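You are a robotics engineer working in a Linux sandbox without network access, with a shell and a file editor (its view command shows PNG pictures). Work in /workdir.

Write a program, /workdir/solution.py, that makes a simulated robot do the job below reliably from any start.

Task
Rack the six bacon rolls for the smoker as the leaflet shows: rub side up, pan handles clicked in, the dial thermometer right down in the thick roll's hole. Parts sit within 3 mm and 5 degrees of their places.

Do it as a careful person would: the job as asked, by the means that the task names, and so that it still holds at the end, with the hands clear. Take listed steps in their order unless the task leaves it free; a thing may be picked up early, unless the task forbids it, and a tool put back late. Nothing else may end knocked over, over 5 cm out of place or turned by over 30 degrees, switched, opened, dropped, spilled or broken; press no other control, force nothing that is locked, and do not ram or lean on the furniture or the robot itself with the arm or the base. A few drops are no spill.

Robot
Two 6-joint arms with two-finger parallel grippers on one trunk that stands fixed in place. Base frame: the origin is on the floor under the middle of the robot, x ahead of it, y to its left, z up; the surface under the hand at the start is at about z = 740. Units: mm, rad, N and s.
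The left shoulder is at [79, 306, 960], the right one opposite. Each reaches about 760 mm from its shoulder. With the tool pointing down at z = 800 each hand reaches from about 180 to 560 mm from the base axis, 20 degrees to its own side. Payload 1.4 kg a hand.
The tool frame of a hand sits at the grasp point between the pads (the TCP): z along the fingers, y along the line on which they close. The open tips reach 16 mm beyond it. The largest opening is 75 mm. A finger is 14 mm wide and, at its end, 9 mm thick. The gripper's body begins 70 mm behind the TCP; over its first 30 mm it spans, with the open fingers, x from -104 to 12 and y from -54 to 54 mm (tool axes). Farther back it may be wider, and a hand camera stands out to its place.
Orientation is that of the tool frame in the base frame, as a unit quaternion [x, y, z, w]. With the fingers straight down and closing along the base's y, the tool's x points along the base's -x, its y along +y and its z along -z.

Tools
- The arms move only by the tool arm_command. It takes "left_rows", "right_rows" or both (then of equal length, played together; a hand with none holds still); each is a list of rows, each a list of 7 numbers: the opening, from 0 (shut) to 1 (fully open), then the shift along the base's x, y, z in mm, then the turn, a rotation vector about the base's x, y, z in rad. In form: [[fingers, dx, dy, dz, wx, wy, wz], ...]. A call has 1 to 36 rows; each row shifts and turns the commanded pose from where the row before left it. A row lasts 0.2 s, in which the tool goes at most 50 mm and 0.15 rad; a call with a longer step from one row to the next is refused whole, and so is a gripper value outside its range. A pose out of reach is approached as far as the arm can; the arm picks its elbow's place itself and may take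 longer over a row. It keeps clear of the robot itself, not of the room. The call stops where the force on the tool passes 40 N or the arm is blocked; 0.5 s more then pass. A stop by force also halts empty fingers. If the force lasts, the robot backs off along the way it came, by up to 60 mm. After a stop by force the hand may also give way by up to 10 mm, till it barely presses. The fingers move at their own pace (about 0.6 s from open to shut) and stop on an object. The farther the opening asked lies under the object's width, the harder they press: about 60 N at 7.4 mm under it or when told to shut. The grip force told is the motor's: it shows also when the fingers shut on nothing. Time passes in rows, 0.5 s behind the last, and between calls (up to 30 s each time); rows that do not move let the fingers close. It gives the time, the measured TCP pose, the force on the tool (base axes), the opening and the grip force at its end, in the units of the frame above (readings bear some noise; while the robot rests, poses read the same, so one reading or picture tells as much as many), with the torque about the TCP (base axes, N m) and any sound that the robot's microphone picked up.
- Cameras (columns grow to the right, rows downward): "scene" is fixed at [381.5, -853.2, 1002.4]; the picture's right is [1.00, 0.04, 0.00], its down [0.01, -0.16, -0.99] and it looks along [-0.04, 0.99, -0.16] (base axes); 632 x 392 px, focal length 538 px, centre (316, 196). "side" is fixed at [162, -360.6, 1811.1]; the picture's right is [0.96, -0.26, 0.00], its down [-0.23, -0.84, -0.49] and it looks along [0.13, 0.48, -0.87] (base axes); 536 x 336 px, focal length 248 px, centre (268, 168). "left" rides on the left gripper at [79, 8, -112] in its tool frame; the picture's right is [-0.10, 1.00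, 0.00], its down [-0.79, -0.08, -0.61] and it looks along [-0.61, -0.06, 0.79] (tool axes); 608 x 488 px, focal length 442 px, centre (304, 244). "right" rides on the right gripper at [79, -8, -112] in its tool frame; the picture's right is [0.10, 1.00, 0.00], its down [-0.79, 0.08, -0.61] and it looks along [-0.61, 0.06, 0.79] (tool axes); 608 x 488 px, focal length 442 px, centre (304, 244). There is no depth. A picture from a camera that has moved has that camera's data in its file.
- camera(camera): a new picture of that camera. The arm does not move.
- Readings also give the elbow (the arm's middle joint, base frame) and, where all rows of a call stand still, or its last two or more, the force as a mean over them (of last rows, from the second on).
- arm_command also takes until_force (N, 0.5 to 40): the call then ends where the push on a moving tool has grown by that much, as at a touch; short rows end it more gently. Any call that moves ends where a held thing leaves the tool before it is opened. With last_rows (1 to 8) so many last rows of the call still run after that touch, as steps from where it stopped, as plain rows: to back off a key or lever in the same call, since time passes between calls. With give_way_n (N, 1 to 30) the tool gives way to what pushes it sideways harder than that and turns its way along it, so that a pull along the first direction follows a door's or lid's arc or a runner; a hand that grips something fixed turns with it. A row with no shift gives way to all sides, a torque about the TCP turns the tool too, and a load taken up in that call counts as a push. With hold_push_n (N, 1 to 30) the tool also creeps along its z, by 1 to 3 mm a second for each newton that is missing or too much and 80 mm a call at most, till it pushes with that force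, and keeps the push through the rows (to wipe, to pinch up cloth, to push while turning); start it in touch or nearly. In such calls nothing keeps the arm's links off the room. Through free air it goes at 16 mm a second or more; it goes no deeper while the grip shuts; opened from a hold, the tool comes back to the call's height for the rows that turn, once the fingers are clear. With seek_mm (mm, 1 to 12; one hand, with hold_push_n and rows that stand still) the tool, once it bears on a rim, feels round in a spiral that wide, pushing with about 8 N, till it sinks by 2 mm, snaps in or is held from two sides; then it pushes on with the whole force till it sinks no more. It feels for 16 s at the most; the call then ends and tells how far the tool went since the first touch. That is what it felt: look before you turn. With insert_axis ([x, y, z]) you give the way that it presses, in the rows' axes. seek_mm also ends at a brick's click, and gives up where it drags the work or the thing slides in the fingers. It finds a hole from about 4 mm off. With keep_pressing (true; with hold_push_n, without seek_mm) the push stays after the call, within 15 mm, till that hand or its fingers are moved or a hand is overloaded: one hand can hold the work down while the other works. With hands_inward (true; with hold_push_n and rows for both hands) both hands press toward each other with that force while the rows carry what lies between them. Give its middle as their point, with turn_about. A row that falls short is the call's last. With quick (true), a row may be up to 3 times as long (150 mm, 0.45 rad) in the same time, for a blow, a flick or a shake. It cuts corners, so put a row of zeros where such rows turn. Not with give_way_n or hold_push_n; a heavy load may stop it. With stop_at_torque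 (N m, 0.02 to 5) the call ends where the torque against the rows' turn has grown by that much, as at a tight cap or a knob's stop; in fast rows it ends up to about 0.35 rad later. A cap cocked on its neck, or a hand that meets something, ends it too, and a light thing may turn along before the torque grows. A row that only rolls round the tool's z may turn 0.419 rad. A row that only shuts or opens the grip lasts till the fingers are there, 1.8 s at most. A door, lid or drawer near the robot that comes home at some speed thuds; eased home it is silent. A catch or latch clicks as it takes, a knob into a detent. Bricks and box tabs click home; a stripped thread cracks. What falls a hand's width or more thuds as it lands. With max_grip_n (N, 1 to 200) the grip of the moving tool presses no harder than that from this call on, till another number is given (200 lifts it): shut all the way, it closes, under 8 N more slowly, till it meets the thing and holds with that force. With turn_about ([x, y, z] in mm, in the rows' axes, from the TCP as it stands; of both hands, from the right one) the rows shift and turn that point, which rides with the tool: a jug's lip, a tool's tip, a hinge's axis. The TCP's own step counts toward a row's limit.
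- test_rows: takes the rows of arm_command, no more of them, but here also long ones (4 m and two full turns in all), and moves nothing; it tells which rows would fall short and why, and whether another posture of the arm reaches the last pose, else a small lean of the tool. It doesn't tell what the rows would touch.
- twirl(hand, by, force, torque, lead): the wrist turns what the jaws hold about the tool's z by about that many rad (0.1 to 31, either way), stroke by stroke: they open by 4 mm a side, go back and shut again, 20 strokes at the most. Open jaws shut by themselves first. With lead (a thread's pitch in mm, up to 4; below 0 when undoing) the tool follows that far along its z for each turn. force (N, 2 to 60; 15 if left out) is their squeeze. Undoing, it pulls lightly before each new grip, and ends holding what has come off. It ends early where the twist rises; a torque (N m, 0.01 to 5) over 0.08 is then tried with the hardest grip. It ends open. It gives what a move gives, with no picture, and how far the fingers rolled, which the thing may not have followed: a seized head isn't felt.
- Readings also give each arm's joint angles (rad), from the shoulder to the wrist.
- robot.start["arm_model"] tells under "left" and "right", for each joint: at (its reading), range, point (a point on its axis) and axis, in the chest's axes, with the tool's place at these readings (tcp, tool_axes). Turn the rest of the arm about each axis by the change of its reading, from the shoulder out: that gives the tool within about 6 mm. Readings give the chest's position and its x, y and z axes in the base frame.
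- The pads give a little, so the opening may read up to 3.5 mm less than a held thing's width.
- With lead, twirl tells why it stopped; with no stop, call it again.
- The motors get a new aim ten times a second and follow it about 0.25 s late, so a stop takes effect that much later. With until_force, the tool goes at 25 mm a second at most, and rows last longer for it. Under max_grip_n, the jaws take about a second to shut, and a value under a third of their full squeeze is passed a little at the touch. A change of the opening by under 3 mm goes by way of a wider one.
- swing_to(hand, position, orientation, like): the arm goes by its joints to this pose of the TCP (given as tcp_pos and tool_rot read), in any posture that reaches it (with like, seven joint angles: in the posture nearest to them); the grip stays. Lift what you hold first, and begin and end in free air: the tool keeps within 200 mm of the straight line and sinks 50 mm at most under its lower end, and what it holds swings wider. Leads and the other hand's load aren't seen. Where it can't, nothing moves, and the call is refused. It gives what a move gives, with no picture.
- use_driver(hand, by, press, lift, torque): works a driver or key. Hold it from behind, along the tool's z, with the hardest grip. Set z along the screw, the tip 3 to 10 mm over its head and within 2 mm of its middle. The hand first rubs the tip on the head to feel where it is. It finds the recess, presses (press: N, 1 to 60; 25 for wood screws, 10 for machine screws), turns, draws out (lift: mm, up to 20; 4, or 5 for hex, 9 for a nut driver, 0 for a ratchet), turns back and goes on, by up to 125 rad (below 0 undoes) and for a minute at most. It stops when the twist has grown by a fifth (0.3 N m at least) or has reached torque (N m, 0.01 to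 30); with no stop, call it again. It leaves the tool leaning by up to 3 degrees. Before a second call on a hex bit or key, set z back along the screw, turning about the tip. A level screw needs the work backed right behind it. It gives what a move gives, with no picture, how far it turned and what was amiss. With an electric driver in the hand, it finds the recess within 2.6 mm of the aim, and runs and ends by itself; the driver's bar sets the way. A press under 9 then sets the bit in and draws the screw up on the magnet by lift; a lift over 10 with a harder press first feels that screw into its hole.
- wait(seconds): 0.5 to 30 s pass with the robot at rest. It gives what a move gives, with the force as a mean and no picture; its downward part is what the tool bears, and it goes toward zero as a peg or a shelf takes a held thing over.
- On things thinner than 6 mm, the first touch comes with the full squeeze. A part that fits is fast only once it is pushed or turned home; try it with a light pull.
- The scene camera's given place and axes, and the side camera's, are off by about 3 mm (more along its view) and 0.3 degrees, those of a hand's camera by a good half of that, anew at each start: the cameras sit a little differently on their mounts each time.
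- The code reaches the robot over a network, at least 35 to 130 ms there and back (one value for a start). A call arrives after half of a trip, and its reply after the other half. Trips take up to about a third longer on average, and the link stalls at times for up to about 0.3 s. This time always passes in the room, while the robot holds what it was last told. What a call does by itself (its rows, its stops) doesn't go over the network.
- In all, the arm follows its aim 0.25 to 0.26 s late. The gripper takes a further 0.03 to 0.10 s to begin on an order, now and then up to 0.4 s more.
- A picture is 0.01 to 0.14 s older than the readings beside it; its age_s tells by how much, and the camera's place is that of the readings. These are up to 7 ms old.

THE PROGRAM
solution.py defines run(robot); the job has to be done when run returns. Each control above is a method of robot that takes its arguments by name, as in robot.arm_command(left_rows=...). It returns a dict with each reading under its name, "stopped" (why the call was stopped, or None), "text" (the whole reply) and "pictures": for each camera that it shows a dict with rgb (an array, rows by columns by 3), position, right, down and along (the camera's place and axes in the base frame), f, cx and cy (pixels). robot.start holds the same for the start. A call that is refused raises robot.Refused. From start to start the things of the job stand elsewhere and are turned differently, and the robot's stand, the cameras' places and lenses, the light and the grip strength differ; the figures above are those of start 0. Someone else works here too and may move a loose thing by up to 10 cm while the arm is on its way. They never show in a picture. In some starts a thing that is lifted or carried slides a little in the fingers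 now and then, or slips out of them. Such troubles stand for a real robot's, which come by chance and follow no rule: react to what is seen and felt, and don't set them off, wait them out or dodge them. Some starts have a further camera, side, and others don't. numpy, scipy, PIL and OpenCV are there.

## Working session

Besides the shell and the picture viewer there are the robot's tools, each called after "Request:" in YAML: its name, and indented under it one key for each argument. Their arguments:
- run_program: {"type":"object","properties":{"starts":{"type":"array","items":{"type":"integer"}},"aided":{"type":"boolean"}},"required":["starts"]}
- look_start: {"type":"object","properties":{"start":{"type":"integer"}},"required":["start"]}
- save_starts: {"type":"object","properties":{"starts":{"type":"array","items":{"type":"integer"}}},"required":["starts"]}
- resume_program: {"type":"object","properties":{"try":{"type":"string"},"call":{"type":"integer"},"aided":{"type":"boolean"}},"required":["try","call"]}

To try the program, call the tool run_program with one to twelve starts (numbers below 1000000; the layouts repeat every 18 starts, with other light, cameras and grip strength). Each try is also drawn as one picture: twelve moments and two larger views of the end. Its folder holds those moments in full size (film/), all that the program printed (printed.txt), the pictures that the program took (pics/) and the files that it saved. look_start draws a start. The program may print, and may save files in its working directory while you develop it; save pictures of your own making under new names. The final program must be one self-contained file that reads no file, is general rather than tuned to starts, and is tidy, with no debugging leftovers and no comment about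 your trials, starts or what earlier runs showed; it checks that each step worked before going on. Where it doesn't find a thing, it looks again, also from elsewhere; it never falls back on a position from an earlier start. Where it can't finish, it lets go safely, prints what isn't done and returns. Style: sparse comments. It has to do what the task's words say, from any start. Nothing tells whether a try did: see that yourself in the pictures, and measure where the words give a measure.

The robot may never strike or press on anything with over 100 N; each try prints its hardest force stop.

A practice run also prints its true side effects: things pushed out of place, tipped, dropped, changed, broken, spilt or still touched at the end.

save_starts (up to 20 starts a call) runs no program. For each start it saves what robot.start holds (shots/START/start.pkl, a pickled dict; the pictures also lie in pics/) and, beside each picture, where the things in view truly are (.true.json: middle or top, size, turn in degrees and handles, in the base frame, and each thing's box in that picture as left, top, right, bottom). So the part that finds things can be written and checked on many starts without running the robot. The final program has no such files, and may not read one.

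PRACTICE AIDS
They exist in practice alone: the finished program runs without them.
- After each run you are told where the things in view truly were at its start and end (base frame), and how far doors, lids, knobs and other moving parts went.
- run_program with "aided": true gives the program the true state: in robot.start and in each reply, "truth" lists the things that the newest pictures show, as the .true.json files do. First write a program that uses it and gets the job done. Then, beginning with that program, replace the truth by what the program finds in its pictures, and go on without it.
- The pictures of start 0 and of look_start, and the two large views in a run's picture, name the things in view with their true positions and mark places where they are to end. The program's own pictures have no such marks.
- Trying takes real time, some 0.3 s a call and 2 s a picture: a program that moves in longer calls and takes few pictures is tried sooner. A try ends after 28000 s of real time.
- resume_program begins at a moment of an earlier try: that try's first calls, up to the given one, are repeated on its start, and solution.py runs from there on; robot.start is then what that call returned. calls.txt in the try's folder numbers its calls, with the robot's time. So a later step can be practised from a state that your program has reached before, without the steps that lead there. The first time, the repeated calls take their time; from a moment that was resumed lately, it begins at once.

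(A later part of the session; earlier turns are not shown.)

```bash
cd /workdir && tail -n 28 src/c_vision.py; head -n 32 src/d_world.py; cat src/e_plan.py src/f_hands.py
```

```text
    corner = floor.min(0) - pad * cell
    size = (np.ptp(floor, axis=0) / cell).astype(int) + 2 * pad + 1
    likeness = {colour: picture.likeness(colour) for colour, _, _ in shape.marks}
    K = np.array([[picture.f, 0, picture.centre[0]], [0, picture.f, picture.centre[1]], [0, 0, 1]])
    layers = {}
    for colour, z in {(colour, round(p[2] / 4)) for colour, _, p in marks}:
        plane = (inv(camera) @ shift(*corner, 4 * z))[:3, [1, 0, 3]] * (cell, cell, 1)
        layers[colour, z] = cv2.warpPerspective(cv2.GaussianBlur(likeness[colour], (0, 0), 1.5),
                                                K @ plane, size[::-1].tolist(),
                                                flags=cv2.INTER_LINEAR | cv2.WARP_INVERSE_MAP)
    step = min(110 * cell / radius, 10)
    yaws = degrees(0, max(shape.period - step, 0), step)
    scores = np.zeros((len(yaws), size[0] - 2 * pad, size[1] - 2 * pad), np.float32)
    for score, R in zip(scores, rz(yaws)):
        for colour, weight, p in marks:
            i, j = np.rint(R[:2, :2] @ p[:2] / cell).astype(int) + pad
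            score += weight * layers[colour, round(p[2] / 4)][i:i + len(score),
                                                              j:j + score.shape[1]]
    best, which = scores.max(0) / sum(abs(m[1]) for m in marks), scores.argmax(0)
    xy = corner + cell * (pad + np.moveaxis(np.indices(best.shape), 0, -1))
    for point in taken:
        best[norm(xy - point[:2]) < 25] = 0
    found = []
    while len(found) < number and best.max() > .3:
        i = np.unravel_index(best.argmax(), best.shape)
        found.append(shift(*xy[i]) @ rz(yaws[which[i]]) @ rest)
        best[norm(xy - xy[i]) < 35] = 0
    return found


# ---------------------------------------------------------------- what is known

# An arm's errors: joint offsets, joint sag, base shift, a part that changes with posture, and
# the camera's seat.
ARM_ERROR = np.hstack([[.05] * 6, 1e-4, [.015] * 4, 1e-4, [20] * 3, [.6] * 3, [.0025] * 3,
                       [1.8] * 3, [.004] * 3])
POSTURE_ERROR = np.arange(15, 21)
ARM_STATE = {"left": np.arange(27), "right": 27 + np.arange(27)}
SLIP = spread(2, .4, 2, .01, .06, .01)          # in the tool frame
CLOSING = spread(.6, 1.5, .6, .04, .015, .04)


@dataclass(eq=False)
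class Thing:
    shape: Shape
    pose: np.ndarray            # in the base frame, or in the camera of the hand that holds it
    state: np.ndarray           # where its pose, and the bias of its matches, are in the filter
    bias_state: np.ndarray
    bias: np.ndarray = 0
    eye: np.ndarray = 0         # from where it was last seen, in its own frame
    holder: str = None
    width: float = 0            # of the fingers round it
    lost: bool = False


def turned(M):
    """Carries a covariance from a frame's parent axes into the frame's own."""
    return adjoint(pose(M[:3, :3].T))




# ---------------------------------------------------------------- planning

STEP_COST = 12


@dataclass(eq=False)
class Place:
    anchor: Thing
    offset: np.ndarray
    final: bool = True
    cost: float = 0

    def pose(self, height=0):
        return self.anchor.pose @ shift(z=height) @ self.offset

    def feet(self, shape):
        heights = shape.hull @ self.offset[2, :3]
        return shape.hull[heights < heights.min() + 3]


def free_places(world, thing, board):
    """Places at the roomiest spots on a board."""
    shape = thing.shape
    points = shape.hull if shape.skin is None else shape.skin[::7, :3]
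    spots = grid(np.arange(-105, 106, 15), np.arange(-60, 61, 15), [12])
    reach = np.ptp(shape.hull, axis=0).max() / 2
    rings = np.vstack([circle((0, 0, 30), r, 16)[:, :3] for r in np.arange(10, reach + 30, 15)])
    around = apply(board.pose, (spots[:, None] + rings).reshape(-1, 1, 3))
    room = world.clearance(around, thing).reshape(len(spots), -1).mean(1) - norm(spots) / 300
    offsets = []
    for _ in range(3):
        spot = spots[room.argmax()]
        room[norm(spots - spot) < 70] = -np.inf
        for M in chain(rz(degrees(0, 315, 45)), shape.stances):
            offsets.append(shift(*spot[:2], 10 - (points @ M[2, :3]).min()) @ M)
    clear = world.clearance(apply(board.pose @ shift(z=12) @ offsets, points), thing)
    return [Place(board, M, False, 3 * (M[2, 2] < .99)) for M, c in zip(offsets, clear) if c > 8]


def lift(shape):
    return 80 if shape is THERMOMETER else shape.depth + 18


def open_for(width, room):
    return np.minimum(width + room, FULL_OPENING)


def grasp_costs(world, thing, hand, at, grasps, widths, room, leeway=0):
    """How awkward each grasp is, with the thing at each pose; inf where it cannot be done."""
    tools = (at[:, None] @ grasps).reshape(-1, 4, 4)
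    openings = np.tile(open_for(widths, room), len(at))
    costs = np.full(len(tools), np.inf)
    lean = (.72 if thing.shape is HANDLE else .55) + .1 * leeway
    i = np.flatnonzero((tools[:, 2, 2] < .1 * leeway - .3) & (abs(tools[:, 2, 1]) < lean))
    free = np.ones(len(i))
    for height in (0, lift(thing.shape)):
        free = np.minimum(free, joint_room(world.joints_for(hand, shift(z=height) @ tools[i])))
        i, free = i[free > -.05 * leeway], free[free > -.05 * leeway]
    shut = hand_points(hand, 0)
    slide = hand_points(hand, 1) - shut
    for part in np.array_split(np.arange(len(i)), 1 + len(i) // 2000):
        k = i[part]
        points = apply(tools[k], shut + slide * openings[k, None, None])
        clear = world.clearance(points, thing)
        costs[k] = np.where(clear > .5 - 3.5 * leeway, 0, np.inf) + (
            (np.arccos(-tools[k, 2, 2].clip(-1, 1)) / .5) ** 2 + (tools[k, 2, 1] / .2) ** 2
            + 5 * ramp(-free[part], -.25, 0) ** 2 + 4 * ramp(-clear, -8, 0) ** 2)
    return costs.reshape(len(at), len(grasps))


class Plan:
    """The cheapest way to bring a thing to a final place, setting it down on the way if need be."""

    def __init__(self, world, thing, places):
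        self.world, self.thing, self.places = world, thing, places
        self.costs = self.all_costs(np.array([p.pose() for p in places]), 10)
        self.to_go = np.array([p.cost if p.final else np.inf for p in places])
        for _ in range(4):
            again = STEP_COST + (self.costs + self.onward()).min(1) + [p.cost for p in places]
            self.to_go = np.minimum(self.to_go, again)

    def all_costs(self, at, room):
        shape = self.thing.shape
        return np.hstack([grasp_costs(self.world, self.thing, hand, at, shape.grasps, shape.widths,
                                      room) + shape.dislike / 2 for hand in SIDE])

    def onward(self):
        return (self.costs + self.to_go[:, None]).min(0)

    def pick(self):
        """Cost, hand, grasp and width for taking the thing where it lies."""
        shape = self.thing.shape
        costs = self.all_costs(self.thing.pose[None], 14)[0] + self.onward()
        hand, k = divmod(costs.argmin(), len(shape.grasps))
        return costs.min(), list(SIDE)[hand], shape.grasps[k], shape.widths[k]

    def put(self):
        """Cost and place for setting the thing down as it sits in the hand."""
        grasp = inv(self.world.in_tool(self.thing))[None]
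        at = np.array([p.pose() for p in self.places])
        costs = grasp_costs(self.world, self.thing, self.thing.holder, at, grasp,
                            np.array([self.thing.width + 2]), 8, leeway=1)[:, 0] + self.to_go
        return costs.min(), self.places[costs.argmin()]


def joint_path(start, end, rise):
    """From one posture to another, with the wrist raised on the way."""
    t = np.linspace(0, 1, 61)[:, None]
    edge = .22 * (rise > 0)
    along = ramp(t, edge / 2, 1 - edge / 2)
    q = start + (end - start) * along
    reach = 20 + 264 * np.sin(q[:, 1:2]) + 252 * np.sin(q[:, 1:2] + q[:, 2:3] - .24)
    bump = np.sin(np.pi / 2 * ramp(np.minimum(t, 1 - t), 0, .22))
    q = q + bump * rise / np.maximum(reach, 200) * np.array([0, -1, 0, 1, 0, 0])
    return np.clip(q, np.minimum(JOINT_LOW, np.minimum(start, end)), JOINT_HIGH)


def vantages(hand, target, distances):
    """Tool poses from which the hand's camera sees the target clear of the fingers."""
    tools = chain(rz(degrees(-180, 160, 20)), ry(-degrees(0, 40, 10)), DOWN)
    cameras = tools @ CAMERA[hand]
    ray = cameras[:, :3, :3] @ unit(np.array([0, -.24, 1]))
    return np.vstack([pose(p=target - d * ray - cameras[:, :3, 3]) @ tools for d in distances])


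# ---------------------------------------------------------------- moving and looking

class Mishap(Exception):
    """A step went wrong and is to be tried anew."""


PARKED = {hand: shift(260, 430 * s, 1000) @ rz(.6 * s) @ DOWN for hand, s in SIDE.items()}


def camera_pose(data):
    u, _, v = np.linalg.svd(np.c_[data["right"], data["down"], data["along"]])
    return pose(u @ v, data["position"])


class Hands:
    def __init__(self, robot):
        self.robot, self.world = robot, World()
        self.fingers = {hand: 1.0 for hand in SIDE}
        self.parked, self.sounds = set(), []
        self.take(robot.start)
        # Where each tool would read if its joints did not stick.
        self.aim = {hand: self.reading(hand) for hand in SIDE}
        self.mount = {hand: inv(self.reading(hand)) @ camera_pose(robot.start["pictures"][hand])
                      for hand in SIDE}

    def take(self, reply):
        self.reply = reply
        self.sounds += re.findall("snap|pop", str(reply.get("heard")))
        for hand in SIDE:
            self.world.moved(hand, backward(hand, self.reading(hand)))

    def reading(self, hand):
        return pose(Rotation.from_quat(self.reply[hand + "_tool_rot"]).as_matrix(),
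                    self.reply[hand + "_tcp_pos"])

    def width(self, hand):
        return self.reply[hand + "_gripper_width"]

    def command(self, hand, steps, **options):
        """Plays rows of shifts and turns. Gives why they stopped, if they did."""
        self.parked.discard(hand)
        for first in range(0, len(steps), 36):
            rows = [[self.fingers[hand], *map(float, step)] for step in steps[first:first + 36]]
            try:
                self.take(self.robot.arm_command(**{hand + "_rows": rows}, **options))
            except self.robot.Refused as refusal:
                self.aim[hand] = self.reading(hand)
                raise Mishap(str(refusal)) from None
            stopped, thing = self.reply["stopped"], self.world.held(hand)
            if stopped:
                self.aim[hand] = self.reading(hand)
            if thing and self.width(hand) < thing.width / 2:
                self.world.hand_over(thing, None)
                self.aim[hand], thing.lost = self.reading(hand), True
                raise Mishap(f"the {thing.shape.name} slipped out")
            if stopped:
                return stopped
        return None

    def follow(self, hand, path, pace, touching=False, **options):
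        """Goes through poses as the arm reads them, gently at both ends."""
        path = np.concatenate([self.aim[hand][None], path])
        far, angle = gap(path[:-1], path[1:])
        length = np.r_[0, np.cumsum(np.maximum(far / pace, angle / min(.11, pace / 250)) + 1e-6)]
        count = int(length[-1] + 1 + (length[-1] > 2))
        weights = np.minimum(1, np.minimum(np.arange(count), np.arange(count)[::-1]) / 2 + .5)
        marks = np.r_[0, np.cumsum(weights)] / weights.sum() * length[-1]
        i = np.searchsorted(length, marks).clip(1, len(path) - 1)
        part = (marks - length[i - 1]) / (length[i] - length[i - 1])
        poses = path[i - 1] @ twist(untwist(inv(path[i - 1]) @ path[i]) * part[:, None])
        turns = poses[1:, :3, :3] @ poses[:-1, :3, :3].swapaxes(1, 2)
        steps = np.c_[np.diff(poses[:, :3, 3], axis=0), Rotation.from_matrix(turns).as_rotvec()]
        self.aim[hand] = path[-1]
        stopped = self.command(hand, np.vstack([steps, np.zeros(6)]), **options)
        if not touching:
            short = untwist(inv(self.reading(hand)) @ self.aim[hand])
            self.aim[hand] = self.reading(hand) @ twist(short * min(.5, 1 / (norm(short) + .01)))
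        return stopped

    def move(self, hand, tool, pace=12, **options):
        """Goes straight to a true pose of the tool."""
        q = self.world.joints_for(hand, tool)
        if joint_room(q) < -.06:
            raise Mishap("out of reach")
        return self.follow(hand, forward(hand, q)[None], pace, **options)

    def settle(self, hand, tool, tolerance, points=np.zeros((1, 3))):
        """Repeats a move till these points of the tool are there; their height matters less."""
        for _ in range(6):
            now = self.world.tool(hand)
            miss = norm((apply(now, points) - apply(tool, points)) * (1, 1, .4)).max()
            if miss < tolerance and gap(now, tool)[1] < .02:
                return
            if self.move(hand, tool, 8):
                raise Mishap("the hand met something")

    def set_fingers(self, hand, opening, **options):
        self.fingers[hand] = float(np.clip(opening / FULL_OPENING, 0, 1))
        self.command(hand, np.zeros((1, 6)), **options)

    def body(self, hand):
        """Points on the gripper and on what it holds, in the tool frame."""
        points, thing = hand_points(hand, self.width(hand)), self.world.held(hand)
        if thing:
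            points = np.vstack([points, apply(self.world.in_tool(thing), thing.shape.hull)])
        return points

    def travel(self, hand, tool):
        """Goes over everything in the way to a true pose, with the other arm out of the way."""
        world = self.world
        for other in SIDE.keys() - self.parked - {hand}:
            self.park(other)
        self.swing(hand, world.joints_for(hand, tool))

    def swing(self, hand, end):
        world, body, best = self.world, self.body(hand), None
        for rise in (0, 30, 60, 100, 150, 200):
            q = joint_path(world.joints[hand], end, rise)
            tools = world.tool(hand, q)
            clear = world.clearance(apply(tools, body))
            gone = norm(tools[:, None, :3, 3] - tools[[0, -1], :3, 3])
            spare = (clear - np.minimum((clear[[0, -1]] - 1 + gone / 6).min(1), 24)).min()
            if best is None or spare > best[0]:
                best = spare, q
            if spare >= 0:
                break
        if self.follow(hand, forward(hand, best[1][1:]), 26 if world.held(hand) else 38):
            raise Mishap("the arm met something")

    def park(self, hand):
        self.swing(hand, backward(hand, PARKED[hand]))
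        self.parked.add(hand)

    def see(self, hand, *wanted):
        """Takes a picture, follows up the known things, and searches it for the wanted shapes."""
        data = self.robot.camera(camera=hand)["pictures"][hand]
        self.world.moved(hand, backward(hand, camera_pose(data) @ inv(self.mount[hand])))
        picture = Picture(data, hand, self.width(hand))
        seen = self.world.track(picture) if self.world.sure_of(hand) else {}
        for shapes in wanted:
            self.world.discover(picture, shapes, seen)
        return seen

    def look(self, hands, target, points, weights, distances, before):
        """Goes where a camera sees the most of the weighted points, from a new side if it can."""
        world, best = self.world, None
        for hand in hands:
            lens = Lens(self.robot.start["pictures"][hand], hand, self.width(hand))
            tools = vantages(hand, target, distances)
            q = world.joints_for(hand, tools)
            ok = joint_room(q) > .1
            if ok.any():
                body = apply(tools[ok], self.body(hand))
                ok[ok] = (world.clearance(body) > 29) & (body[..., 2].min(1) > TABLE + 125)
            if not ok.any():
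                continue
            tools, q = tools[ok], q[ok]
            X = apply(inv(tools @ CAMERA[hand]), points)
            steep = ((tools @ CAMERA[hand])[:, 2:3, 3] - points[:, 2]) / norm(X)
            shown = lens.shows(X, 12) * ramp(-X[..., 2], -750, -400) * ramp(steep, .35, .8)
            score = shown @ weights / weights.sum() * (1 - .04 * norm(q - world.joints[hand]))
            score *= (300 / norm(X).mean(1)) ** .3
            for old in before:
                far, angle = gap(old, tools)
                score *= 1 - .8 * np.exp(-(far / 150) ** 2 - (angle / .7) ** 2)
            k = score.argmax()
            if best is None or score[k] > best[0]:
                best = score[k], hand, tools[k], shown[k]
        if best is None:
            return None, np.zeros(len(points))
        _, hand, tool, shown = best
        self.travel(hand, tool)
        before.append(tool)
        return hand, shown

    def look_at(self, thing, before, *wanted, hands=None):
        M = self.world.where(thing)
        points = apply(M, thing.shape.hull)
        size = np.ptp(thing.shape.hull, axis=0).max()
        for hand in hands or sorted(SIDE, key=lambda h: (h in self.parked, -SIDE[h] * M[1, 3])):
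            if self.look([hand], points.mean(0), points, np.ones(len(points)),
                         np.array([160, 210, 260]) + .6 * size, before)[0]:
                return self.see(hand, *wanted).get(thing)
        return None

    def search(self, near, *wanted):
        """Looks over the table from a spot outward till all things of these shapes are known."""
        def missing():
            return [s for shapes in wanted for s in shapes
                    if sum(not t.lost for t in self.world.all(s)) < s.count]

        cells = grid(np.arange(180, 720, 30), np.arange(-660, 680, 30), [TABLE + 25])
        weights = 1 / (1 + (norm(cells[:, :2] - near[:2]) / 170) ** 4)
        before = []
        for _ in range(16):
            if not missing():
                return
            crowd = np.exp(-(norm(cells[:, None] - cells) / 110) ** 2) @ weights
            target = cells[crowd.argmax()]
            hands = [h for h in SIDE if SIDE[h] * target[1] > -150 and self.world.sure_of(h)]
            hand, shown = self.look(hands or list(SIDE), target, cells, weights, (330, 420), before)
            weights *= 1 - .8 * np.maximum(shown, .3 * (norm(cells - target) < 80))
            if hand:
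                self.see(hand, *[shapes for shapes in wanted if set(shapes) & set(missing())])
        if needed := [s.name for s in missing() if s not in (MEAT_BOARD, RACK_BOARD)]:
            raise Stuck("not found: " + ", ".join(needed))
```

```bash
cd /workdir && cat src/g_job.py dev/tail.py dev/replay.py dev/resume.py dev/ed.py dev/seg.sh; ls; ls dev tmp | head -100
```

```text
# ---------------------------------------------------------------- picking and placing

ROLLS = (SLIM, THICK)


def kin(shape):
    return ROLLS if shape in ROLLS else (shape,)


class Worker(Hands):
    def locate(self, thing):
        """Looks at a thing from other sides, and searches for it if it is not there."""
        before, last = [], thing.pose
        for _ in range(2):
            if thing.lost or self.look_at(thing, before):
                break
        else:
            thing.lost = True
        if thing.lost:
            self.search(last[:3, 3], kin(thing.shape))

    def approach(self, hand, goal, *things):
        """Travels to goal() and makes sure that the things which it rests on are still there."""
        first = goal()
        self.travel(hand, first)
        seen = self.see(hand)
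        found = any(seen.get(thing) for thing in things)
        if not found:
            self.locate(things[0])
        far, angle = gap(first, goal())
        if any(t.lost for t in self.world.things) and not self.world.held(hand):
            raise Mishap("something has moved")
        if far > 20 or angle > .2:
            raise Mishap(f"the {things[0].shape.name} has moved")
        if not found:
            self.travel(hand, goal())
            self.see(hand)

    def watch(self, hand, thing):
        if self.see(hand).get(thing) is False:
            thing.lost = True
            raise Mishap(f"the {thing.shape.name} is gone")

    def pick(self, thing, hand, grasp, width):
        world, shape = self.world, thing.shape
        self.fingers[hand] = open_for(width, 14) / FULL_OPENING
        self.approach(hand, lambda: thing.pose @ grasp @ shift(z=-70), thing)
        for distance in (25, 0):
            self.settle(hand, thing.pose @ grasp @ shift(z=-distance), 2)
            self.watch(hand, thing)
        self.settle(hand, thing.pose @ grasp, 1.2)
        self.set_fingers(hand, 0, max_grip_n=shape.squeeze)
        if abs(self.width(hand) + 1.5 - width) > 3 + width / 6:
            self.set_fingers(hand, open_for(width, 14))
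            thing.lost = True
            raise Mishap(f"missed the {shape.name}")
        up = thing.pose[:3, 2] if shape.plugs and thing.pose[2, 2] > .9 else np.array(UP)
        world.hand_over(thing, hand)
        thing.width = self.width(hand)
        if self.move(hand, pose(p=lift(shape) * up) @ world.tool(hand), pace=6):
            raise Mishap(f"the {shape.name} is caught")
        A = adjoint(inv(world.in_tool(thing)))
        world.loosen(thing, A @ CLOSING @ A.T)
        self.see(hand)

    def tool_over(self, thing, place, height):
        return place.pose(height) @ inv(self.world.in_tool(thing))

    def off(self, thing, place):
        """How far the thing's feet are beside their place, and how far above it."""
        miss = apply(inv(place.anchor.pose) @ self.world.where(thing), place.feet(thing.shape))
        miss -= apply(place.offset, place.feet(thing.shape))
        return norm(miss[:, :2]).max(), miss[:, 2].mean()

    def line_up(self, thing, place, height, tolerance):
        for _ in range(3):
            feet = apply(self.world.in_tool(thing), place.feet(thing.shape))
            self.settle(thing.holder, self.tool_over(thing, place, height), .8 * tolerance, feet)
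            self.watch(thing.holder, place.anchor)
            aside, above = self.off(thing, place)
            if aside < tolerance and abs(above - height) < 2.5:
                return

    def lower(self, thing, place, height):
        """Goes down without correcting for what stops it. Gives the height that it got to."""
        self.move(thing.holder, self.tool_over(thing, place, height), pace=3, touching=True)
        return self.off(thing, place)[1]

    def lay(self, thing, place):
        """Sets a thing down on its place; True if it is there."""
        for tolerance in (1.3, 1.5, 1.8, 2.5) if place.final else (8,):
            self.line_up(thing, place, 3.5, tolerance)
            touching = self.lower(thing, place, -4) > -2.5
            self.world.loosen(thing, self.world.slack(thing, .15))
            self.see(thing.holder)
            if touching and place.final:
                self.world.rests(thing, place.anchor, place.offset[2, 3])
            aside, above = self.off(thing, place)
            if aside < tolerance and above < 3:
                return True
        return above < 3

    def plug(self, thing, place):
        """Pushes a thing's pins right down into their holes; True if that worked."""
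        depth = thing.shape.depth
        for _ in range(3):
            self.line_up(thing, place, depth + 4, 1)
            self.sounds.clear()
            if self.lower(thing, place, depth - 8) < depth - 3.5:
                for push in (-5, -9, -13):
                    down = self.lower(thing, place, push) < 1.5
                    if self.clicked() if thing.shape is HANDLE else down:
                        return True
            self.move(thing.holder, self.tool_over(thing, place, depth + 8), pace=4)
            self.world.loosen(thing, self.world.slack(thing, 1))
            self.see(thing.holder)
        return False

    def clicked(self):
        return self.sounds[-1:] == ["snap"]

    def put(self, thing, place, *landmarks):
        world, shape, hand = self.world, thing.shape, thing.holder
        world.loosen(thing, world.slack(thing, .15))
        self.approach(hand, lambda: self.tool_over(thing, place, shape.depth + 30), place.anchor,
                      *landmarks)
        if shape.plugs and place.offset[2, 2] > .9:
            seated = self.plug(thing, place)
        else:
            if shape is RACK:
                self.line_up(thing, place, shape.depth + 4, 1.8)
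            seated = self.lay(thing, place)
        if not seated:
            raise Mishap(f"the {shape.name} does not go down")
        self.let_go(hand)
        if place.final and not shape.plugs:
            world.rests(thing, place.anchor, place.offset[2, 3])

    def let_go(self, hand):
        thing, tool = self.world.held(hand), self.world.tool(hand)
        self.world.hand_over(thing, None)
        self.set_fingers(hand, max(self.width(hand) + 11, 40))
        self.move(hand, tool @ shift(z=-60), pace=8)
        self.world.loosen(thing, self.world.slack(thing, .7))
        if not self.see(hand).get(thing):
            self.locate(thing)

    def back_off(self):
        for hand in SIDE.keys() - self.parked:
            tool = self.world.tool(hand)
            if tool[2, 3] < TABLE + 150:
                with suppress(Mishap):
                    away = shift(z=40) @ tool if self.world.held(hand) else tool @ shift(z=-50)
                    self.move(hand, away, pace=8)


# ---------------------------------------------------------------- the job

ROW = 60.4


@dataclass(eq=False)
class Slot:
    name: str
    shape: Shape
    offset: np.ndarray          # in the pan, or for the thermometer in the thick roll


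SLOTS = [Slot("far rack", RACK, shift(ROW, 0, PAN_FLOOR)),
         Slot("near rack", RACK, shift(-ROW, 0, PAN_FLOOR)),
         Slot("far right roll", SLIM, shift(ROW, -78, 36)),
         Slot("far middle roll", SLIM, shift(ROW, 0, 36)),
         Slot("far left roll", SLIM, shift(ROW, 78, 36)),
         Slot("near right roll", SLIM, shift(-ROW, -78, 36)),
         Slot("near left roll", SLIM, shift(-ROW, 78, 36)),
         Slot("thick roll", THICK, shift(-ROW, 0, 41)),
         Slot("thermometer", THERMOMETER, shift(z=HOLE_TOP + 81 - THERMOMETER.depth)),
         Slot("left handle", HANDLE, shift(0, 139, 8)),
         Slot("right handle", HANDLE, shift(0, -139, 8))]


class Job(Worker):
    def __init__(self, robot):
        super().__init__(robot)
        self.done, self.tries = {}, Counter()

    @property
    def pan(self):
        return self.world.all(PAN)[0]

    def survey(self):
        world = self.world
        for hand in SIDE:
            self.park(hand)
        self.search(np.array([420, 0]), [PAN])
        self.face_pan()
        # The leaflet leans back behind the pan.
        world.fences.append((np.array([[100, 0, 150, 100, 380, 150, 0]], float),
                             shift(*self.pan.pose[:2, 3], TABLE) @ shift(200) @ ry(.45)))
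        for hand, wanted in (("left", (ROLLS, [THERMOMETER], [MEAT_BOARD])),
                             ("right", ([RACK], [HANDLE], [RACK_BOARD]))):
            before, matched = [], 0
            while matched < 2 and len(before) < 8:
                matched += bool(self.look_at(self.pan, before, [PAN], hands=[hand]))
            self.search(self.pan.pose[:2, 3] + (0, 330 * SIDE[hand]), *wanted)

    def face_pan(self):
        if self.pan.pose[0, 0] < 0:
            self.world.reframe(self.pan, rz(np.pi))

    def targets(self, slot, final=True):
        if slot.shape is THERMOMETER:
            roll, = self.world.all(THICK)
            return [Place(roll, slot.offset @ M) for M in rz(degrees(0, 345, 15))]
        return [Place(self.pan, slot.offset @ M, final) for M in HEADINGS[:1 + slot.shape.two_way]]

    def spare_places(self, thing, slot):
        """Where a thing can be set down, to be taken anew or by the other hand."""
        world, shape = self.world, thing.shape
        places = [place for other in SLOTS if shape.two_way and other.shape is shape
                  and other is not slot and other not in self.done
                  for place in self.targets(other, final=False)]
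        for board in world.all(RACK_BOARD if shape.two_way else MEAT_BOARD):
            if shape is HANDLE:
                other, = (t.pose[:3, 3] for t in world.all(HANDLE) if t is not thing)
                places += [Place(board, M, False)
                           for M in chain(pose(p=HANDLE_BLOCKS - (0, 0, 22)), QUARTERS[1::2])
                           if norm(other - (board.pose @ M)[:3, 3]) > 60]
            else:
                places += free_places(world, thing, board)
        return places

    def plan(self, thing, slot, choose):
        """The choice from a plan, without setting the thing down on the way if that is easy."""
        choice = choose(Plan(self.world, thing, self.targets(slot)))
        if choice[0] > 2 * STEP_COST:
            places = self.targets(slot) + self.spare_places(thing, slot)
            choice = choose(Plan(self.world, thing, places))
        return choice

    def miss(self, thing, slot):
        """How far a thing is off a slot, as a share of what is allowed."""
        far, angle = gap(np.array([p.pose() for p in self.targets(slot)]), self.world.where(thing))
        if slot.shape is THERMOMETER:
            return far.min() / 6
        return np.maximum(far / 3, angle / np.radians(5)).min()

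    def in_place(self, thing, slot):
        """Whether a thing sits well enough; in doubt, it is looked at from other sides."""
        limit, before = min(.7 + .08 * self.tries[slot], 1.1), []
        while limit < self.miss(thing, slot) < 2 and len(before) < 2:
            if self.look_at(thing, before) is None:
                break
        return self.miss(thing, slot) < limit

    def take_for(self, slot):
        world = self.world
        loose = [t for t in world.all(slot.shape) if t not in self.done.values()]
        in_pan = [t for t in loose if abs((inv(self.pan.pose) @ t.pose)[:2, 3]).max() < 160]
        picks = {t: Plan(world, t, self.targets(slot)).pick() for t in in_pan or loose}
        for thing in sorted(picks, key=lambda t: picks[t][0]):
            cost, *how = self.plan(thing, slot, Plan.pick)
            if cost < np.inf:
                return self.pick(thing, *how)
        raise Stuck(f"found no way to bring the {slot.name} to its place")

    def work_on(self, slot):
        for thing in self.world.things:
            if thing.lost:
                self.locate(thing)
        self.face_pan()
        if not any(t.holder for t in self.world.things):
            self.take_for(slot)
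        thing, = (t for t in self.world.things if t.holder)
        cost, place = self.plan(thing, slot, Plan.put)
        if cost == np.inf:
            raise Stuck(f"found no place for the {slot.name}")
        landmarks = [t for t in self.world.things if t is not thing and not t.lost
                     and (t in self.done.values()) == (place.anchor is self.pan)]
        if place.anchor.shape is THICK:
            landmarks = []
        self.put(thing, place, *landmarks)
        if place.final and (thing.shape is not HANDLE or self.clicked()):
            if self.in_place(thing, slot):
                self.done[slot] = thing

    def finish(self):
        while open_slots := [slot for slot in SLOTS if slot not in self.done]:
            slot = open_slots[0]
            if self.tries[slot] >= 12:
                raise Stuck(f"too many tries at the {slot.name}")
            try:
                self.work_on(slot)
            except Mishap as mishap:
                print(f"{slot.name}: {mishap}")
                self.back_off()
            self.tries[slot] += 1


def run(robot):
    job = Job(robot)
    try:
        job.survey()
        job.finish()
    except Stuck as why:
        print(f"Stopped: {why}. Not done:", ", ".join(s.name for s in SLOTS if s not in job.done))
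    for hand in SIDE:
        job.park(hand)


# ================================================================ development only
import pickle, time, traceback
np.set_printoptions(precision=1, suppress=True, linewidth=200)
NAMES = {'pan': 'blue drip pan', 'rack': 'wire cradle rack', 'slim roll': 'slim bacon roll', 'thick roll': 'thick bacon roll', 'thermometer': 'dial meat thermometer', 'handle': 'red pan handle', 'rack board': 'rack board', 'meat board': 'white meat board'}
MID = {'pan': 15, 'rack': 13.5, 'thermometer': -40.5, 'handle': 41, 'rack board': 18, 'meat board': 40}
LOG = dict(calls=[], sees=[]); MATCHES = []
def note(*a): print(*a, file=open('notes.txt', 'a'))
def snapshot(w):
    return dict(error={h: e.copy() for h, e in w.error.items()}, P=w.P.astype('f4'), joints=dict(w.joints), fences=list(w.fences), things=[(t.shape.name, t.pose.copy(), t.holder, t.lost) for t in w.things], extra=[(t.bias, t.eye, t.width) for t in w.things])
def short(t, w): return f"{t.shape.name.replace(' roll','').replace(' board','B').replace('mometer','')}{w.all(t.shape).index(t) if t.shape.count > 1 else ''}"
class Tap:
    def __init__(s, robot): s.r = robot; s.n = 0; s.start = robot.start; s.Refused = robot.Refused; s.truth = None
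    def __getattr__(s, name):
        def call(**kw):
            r = getattr(s.r, name)(**kw); s.n += 1
            if name == 'camera': s.truth = r.get('truth'); s.data = r['pictures'][kw['camera']]
            else:
                LOG['calls'].append((s.n, name, kw, {k: v for k, v in r.items() if k not in ('pictures', 'truth')}))
                ex = [l for l in r['text'].split('\n') if not l.startswith(('left_', 'right_', 'chest', 'time', 'left joints', 'right joints', 'stops so far'))]
                h = 'left' if 'left_rows' in kw else 'right'
                if ex: note(f'   #{s.n}', ' | '.join(ex)[:260], 'F', r[h + '_ft_force'])
            return r
        return call
_match = match
def match(picture, shape, guess, *a):
    m = _match(picture, shape, guess, *a); MATCHES.append((shape.name, guess, m and (m.pose, m.quality, m.share))); return m
_see = Hands.see
def see(self, hand, *wanted):
    w = self.world; pre = snapshot(w); MATCHES.clear(); t0 = time.process_time(); seen = _see(self, hand, *wanted); tap = self.robot
    LOG['sees'].append(dict(n=tap.n, hand=hand, mount=self.mount[hand], pre=pre, post=snapshot(w), width=self.width(hand), truth=tap.truth, matches=list(MATCHES), wanted=[[s.name for s in ss] for ss in wanted], data={k: v for k, v in tap.data.items() if k != 'rgb'}))
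    out = []; pan = w.all(PAN); tp = [t for t in tap.truth or [] if t['name'] == NAMES['pan']]
    if tp: tap.pan = shift(*tp[0]['centre'][:2], TABLE) @ rz(np.radians(tp[0]['yaw'] + 90))
    for t, ok in seen.items():
        M = inv(w.camera(hand)) @ w.where(t); ms = [m[2] for m in MATCHES if m[0] == t.shape.name and m[2] and norm(m[2][0][:3, 3] - M[:3, 3]) < 30]
        s = short(t, w) + ('' if ok else '!!') + (f' {max(m[1] for m in ms):.2f}/{ms[-1][2]:.1f}' + '*' * min(len(ms) - 1, 2) if ms else '')
        tr = [u for u in tap.truth or [] if u['name'] == NAMES[t.shape.name]]
        if tr and pan and 'pan' in tap.__dict__ and t.shape is not PAN:
            G = tap.pan @ inv(pan[0].pose)
            if G[0, 0] < 0: G = tap.pan @ rz(np.pi) @ inv(pan[0].pose)
            W = G @ w.where(t) @ shift(z=MID.get(t.shape.name, 0)); u = min(tr, key=lambda u: norm(u['centre'] - W[:3, 3])); e = W[:3, 3] - u['centre']
            per = 180 if t.shape.name in ('rack', 'handle') else 360
            ey = 0 if t.shape is THERMOMETER else (np.degrees(np.arctan2(W[1, 0], W[0, 0])) - u['yaw'] - 90 + per / 2) % per - per / 2
            et = np.degrees(np.arccos(min(W[2, 2], 1))) - u['tilt']
            if abs(e).max() > 1.3 or abs(ey) > 1.5 or abs(et) > 2.5 or t.holder: s += f' ({e[0]:.1f},{e[1]:.1f},{e[2]:.1f};{ey:.0f},{et:.0f})'
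        out.append(s)
    note(f' #{tap.n} {hand[0]} {time.process_time() - t0:.1f}s', ', '.join(out)); return seen
Hands.see = see
def vd(M): v = untwist(M); return np.r_[v[:3], np.degrees(v[3:])]
def traced(name, say):
    f = getattr(Job, name)
    def g(self, *a, **k):
        note(name.upper(), say(self, *a, **k)); return f(self, *a, **k)
    setattr(Job, name, g)
traced('work_on', lambda s, slot, *a: slot.name)
traced('locate', lambda s, t: short(t, s.world))
traced('back_off', lambda s: '')
traced('pick', lambda s, t, h, g, w: f'{short(t, s.world)} {h} w={w:.0f} at {t.pose[:3, 3]} z={(t.pose @ g)[:3, 2].round(2).tolist()} y={(t.pose @ g)[:3, 1].round(2).tolist()}')
traced('put', lambda s, t, p, *a: f'{short(t, s.world)} w={s.width(t.holder)} final={p.final} at {p.pose()[:3, 3]} z={(p.pose() @ inv(s.world.in_tool(t)))[:3, 2].round(2).tolist()} intool {s.world.in_tool(t)[:3, 3]}')
_put = Job.put
def put(self, t, p, *a):
    self.robot.cur = (t, p, self)
    try: return _put(self, t, p, *a)
    finally: self.robot.cur = None; note('  => off', vd(inv(p.pose()) @ self.world.where(t)))
Job.put = put
_move = Hands.move
def move(self, hand, tool, *a, **k):
    r = _move(self, hand, tool, *a, **k); cur = self.robot.__dict__.get('cur')
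    if cur and cur[0].holder: note(f'     m#{self.robot.n}', vd(inv(cur[1].pose()) @ self.world.where(cur[0])), 'F', self.reply[hand + '_ft_force'])
    return r
Hands.move = move
_run = run
def Mishap_init(s, *a): note('MISHAP', *a); Exception.__init__(s, *a)
Mishap.__init__ = Mishap_init
def run(robot):
    try: _run(Tap(robot))
    except Exception: print(traceback.format_exc())
    pickle.dump(LOG, open('log.pkl', 'wb'))
import sys,pickle,glob,os,time; sys.path.insert(0,'/workdir/dev')
import build; open('/workdir/dev/main.py','w').write(build.source())
import main; from main import *
from util import mont,draw,vecd
np.set_printoptions(precision=2,suppress=True,linewidth=200)
SH={s.name:s for s in (PAN,RACK_BOARD,MEAT_BOARD,RACK,HANDLE,THERMOMETER,SLIM,THICK)}
NAMES = {'pan': 'blue drip pan', 'rack': 'wire cradle rack', 'slim roll': 'slim bacon roll', 'thick roll': 'thick bacon roll', 'thermometer': 'dial meat thermometer', 'handle': 'red pan handle', 'rack board': 'rack board', 'meat board': 'white meat board'}
MID = {'pan': 15, 'rack': 13.5, 'thermometer': -40.5, 'handle': 41, 'rack board': 18, 'meat board': 40}
def rundir(r): return glob.glob(f'/workdir/runs/{r}*')[0]
def load(r):
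    d=rundir(r); L=pickle.load(open(d+'/log.pkl','rb'))
    for s,f in zip(L['sees'],sorted(f for f in glob.glob(d+'/pics/*.png') if '/000_' not in f)): s['file']=f
    return L
def restore(s):
    if 'extra' not in s:
        n=len(s['things']); i=np.r_[np.arange(54),(54+12*np.arange(n)[:,None]+np.arange(6)).ravel()]; P=np.eye(54+12*n); P[np.ix_(i,i)]=s['P']; s=dict(s,P=P,extra=[(np.zeros(6),0,0)]*n)
    w=World(); w.error={h:e.copy() for h,e in s['error'].items()}; w.P=s['P'].astype(float); w.joints=dict(s['joints']); w.fences=list(s['fences'])
    w.things=[Thing(SH[n],M.copy(),*(54+12*i+np.arange(12).reshape(2,6)),*s['extra'][i][:2],holder=h,lost=l) for i,(n,M,h,l) in enumerate(s['things'])]; return w
def data(s): return dict(s['data'],rgb=np.ascontiguousarray(cv2.imread(s['file'])[...,::-1]))
def pic(s): return Picture(data(s),s['hand'],s['width'])
def readq(s):
    d=s['data']; u,_,v=np.linalg.svd(np.c_[d['right'],d['down'],d['along']]); return backward(s['hand'],pose(u@v,d['position'])@inv(s.get('mount',CAMERA[s['hand']])))
NOB=(np.zeros((0,4,4)),np.zeros((0,3)))
def paint(im,p,shape,M,blockers=NOB,col=(0,255,0),sc=1):
    v=View(p,shape,M,blockers,6)
    if v.empty: return
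    X=apply(M,v.edges[:,:3]); uv=p.project(X); al=unit(p.project(apply(M,v.edges[:,:3]+v.edges[:,3:6]*.1))-uv); n=al[:,::-1]*(1,-1); w=v.edges[:,15]*p.f/X[:,2]
    for k in range(len(uv)):
        for s in ((-1,1) if w[k]>0 else (0,)): draw(im,np.array([uv[k]+s*w[k]*n[k]+u*al[k]*1.5 for u in (-1,1)]),col,sc)
def overlay(s,w=None,sc=1):
    w=w or restore(s['post']); p=pic(s); im=cv2.imread(s['file']); im=cv2.resize(im,None,fx=sc,fy=sc,interpolation=cv2.INTER_CUBIC)
    for t in w.things:
        M=w.in_camera(t,s['hand'])[0]
        if not t.lost and p.shows(apply(M,t.shape.hull)).any(): paint(im,p,t.shape,M,w.blockers(s['hand'],t),(0,255,255) if t.holder else (0,255,0),sc)
    return im
def byn(L,n): return next(s for s in L['sees'] if s['n']==n)
if __name__=='__main__':
    ims=[];lab=[];sc=float(os.environ.get('SC',.8)); raw=os.environ.get('RAW')
    for a in sys.argv[1:]:
        r,ns=a.split(':'); L=load(r)
        for n in ns.split(','): s=byn(L,int(n)); ims.append(cv2.imread(s['file'])[:410] if raw else overlay(s)[:410]); lab.append(r+':'+n)
    mont(ims,min(len(ims),int(os.environ.get('C',3))),sc=sc,labels=lab)
"""python dev/resume.py RUN CALL [body.py]: solution.py that goes on from an arm call of a run"""
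import sys,pickle,base64,zlib,glob,build
run,call=sys.argv[1],int(sys.argv[2]); L=pickle.load(open(glob.glob(f'/workdir/runs/{run}*')[0]+'/log.pkl','rb'))
s=[s for s in L['sees'] if s['n']<=call][-1]; lens={}; mount={}
for u in L['sees']: lens[u['hand']]=u['data']; mount[u['hand']]=u.get('mount')
fing={}
for n,name,kw,r in L['calls']:
    if n<=call:
        for h in ('left','right'):
            if h+'_rows' in kw: fing[h]=kw[h+'_rows'][-1][0]
blob=base64.b64encode(zlib.compress(pickle.dumps((s['post'],lens,mount,fing)))).decode()
body=open(sys.argv[3]).read() if len(sys.argv)>3 else 'def body(job): job.finish()\n'
open('/workdir/solution.py','w').write(build.source()+open('/workdir/dev/tail.py').read()+f'''
BLOB="{blob}"
{body}
def _run(robot):
    import base64,zlib
    s,lens,mount,fing=pickle.loads(zlib.decompress(base64.b64decode(BLOB)))
    robot.start=dict(robot.start,pictures={{h:dict(lens[h],rgb=np.zeros((488,608,3),np.uint8)) for h in SIDE}})
    job=Job(robot); w=job.world; job.mount={{h:CAMERA[h] if mount[h] is None else mount[h] for h in SIDE}}; job.fingers.update(fing)
    SH={{s.name:s for s in (PAN,RACK_BOARD,MEAT_BOARD,RACK,HANDLE,THERMOMETER,SLIM,THICK)}}
    w.error,w.P,w.fences=s['error'],s['P'].astype(float),list(s['fences'])
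    w.things=[Thing(SH[n],M.copy(),*(54+12*i+np.arange(12).reshape(2,6)),*s['extra'][i][:2],holder=h,lost=l) for i,(n,M,h,l) in enumerate(s['things'])]
    for t in w.things:
        if t.holder: t.width=job.width(t.holder)
    job.done={{sl:t for sl in SLOTS for t in w.all(sl.shape) if not t.holder and not t.lost and job.miss(t,sl)<1}}
    body(job)
''')
def sub(f,*pairs):
    f='/workdir/src/'+f if '/' not in f else f; s=open(f).read()
    for a,b in zip(pairs[::2],pairs[1::2]):
        assert s.count(a)==1,(f,s.count(a),a[:70]); s=s.replace(a,b)
    open(f,'w').write(s)
def between(f,a,b,new):
    f='/workdir/src/'+f if '/' not in f else f; s=open(f).read(); i=s.index(a); j=s.index(b,i) if b else len(s); open(f,'w').write(s[:i]+new+s[j:])
#!/bin/bash
# seg.sh RUN FROM TO [width]: notes between call numbers
awk -v a=$2 -v b=$3 '{ if (match($0,/#[0-9]+/)) n=substr($0,RSTART+1,RLENGTH-1)+0; if (n>=a && n<=b) print }' /workdir/runs/$1*/notes.txt | sed 's/ [0-9.]*s / /; s/  */ /g; s/\.0\b//g' | cut -c1-${4:-170}
dev
pics
runs
shots
solution.py
src
start0
tmp
dev:
ba.py
build.py
ed.py
explore_head.py
geo.py
kin0.py
layouts.py
main.py
replay.py
resume.py
roll.txt
rollbuild.py
rolldata.py
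rolleval.py
rolltable.py
seg.sh
sfm.py
tail.py
track.py
util.py

tmp:
C3.pkl
C4.pkl
C4cov.pkl
M4.npy
a.py
a2.py
b.py
b1.py
b2.py
body.py
c.py
crop.py
d.py
e.py
e1.py
e2.py
f.py
g.py
h.py
i.py
j.py
k.py
l.py
left0.png
left1.png
m.png
m1.png
m2.png
mask_left.npy
mask_right.npy
mont.py
n.py
o.py
plan1.py
plan2.py
prof.py
rd_a.pkl
rd_b.pkl
re.npy
right0.png
right1.png
roll1.pkl
scene0.png
scene1.png
side0.png
side1.png
t1.py
t2.py
t3.py
t4.py
t5.py
t6.py
t7.py
t8.py
top.txt
trk.py
x.py
xs.py
```

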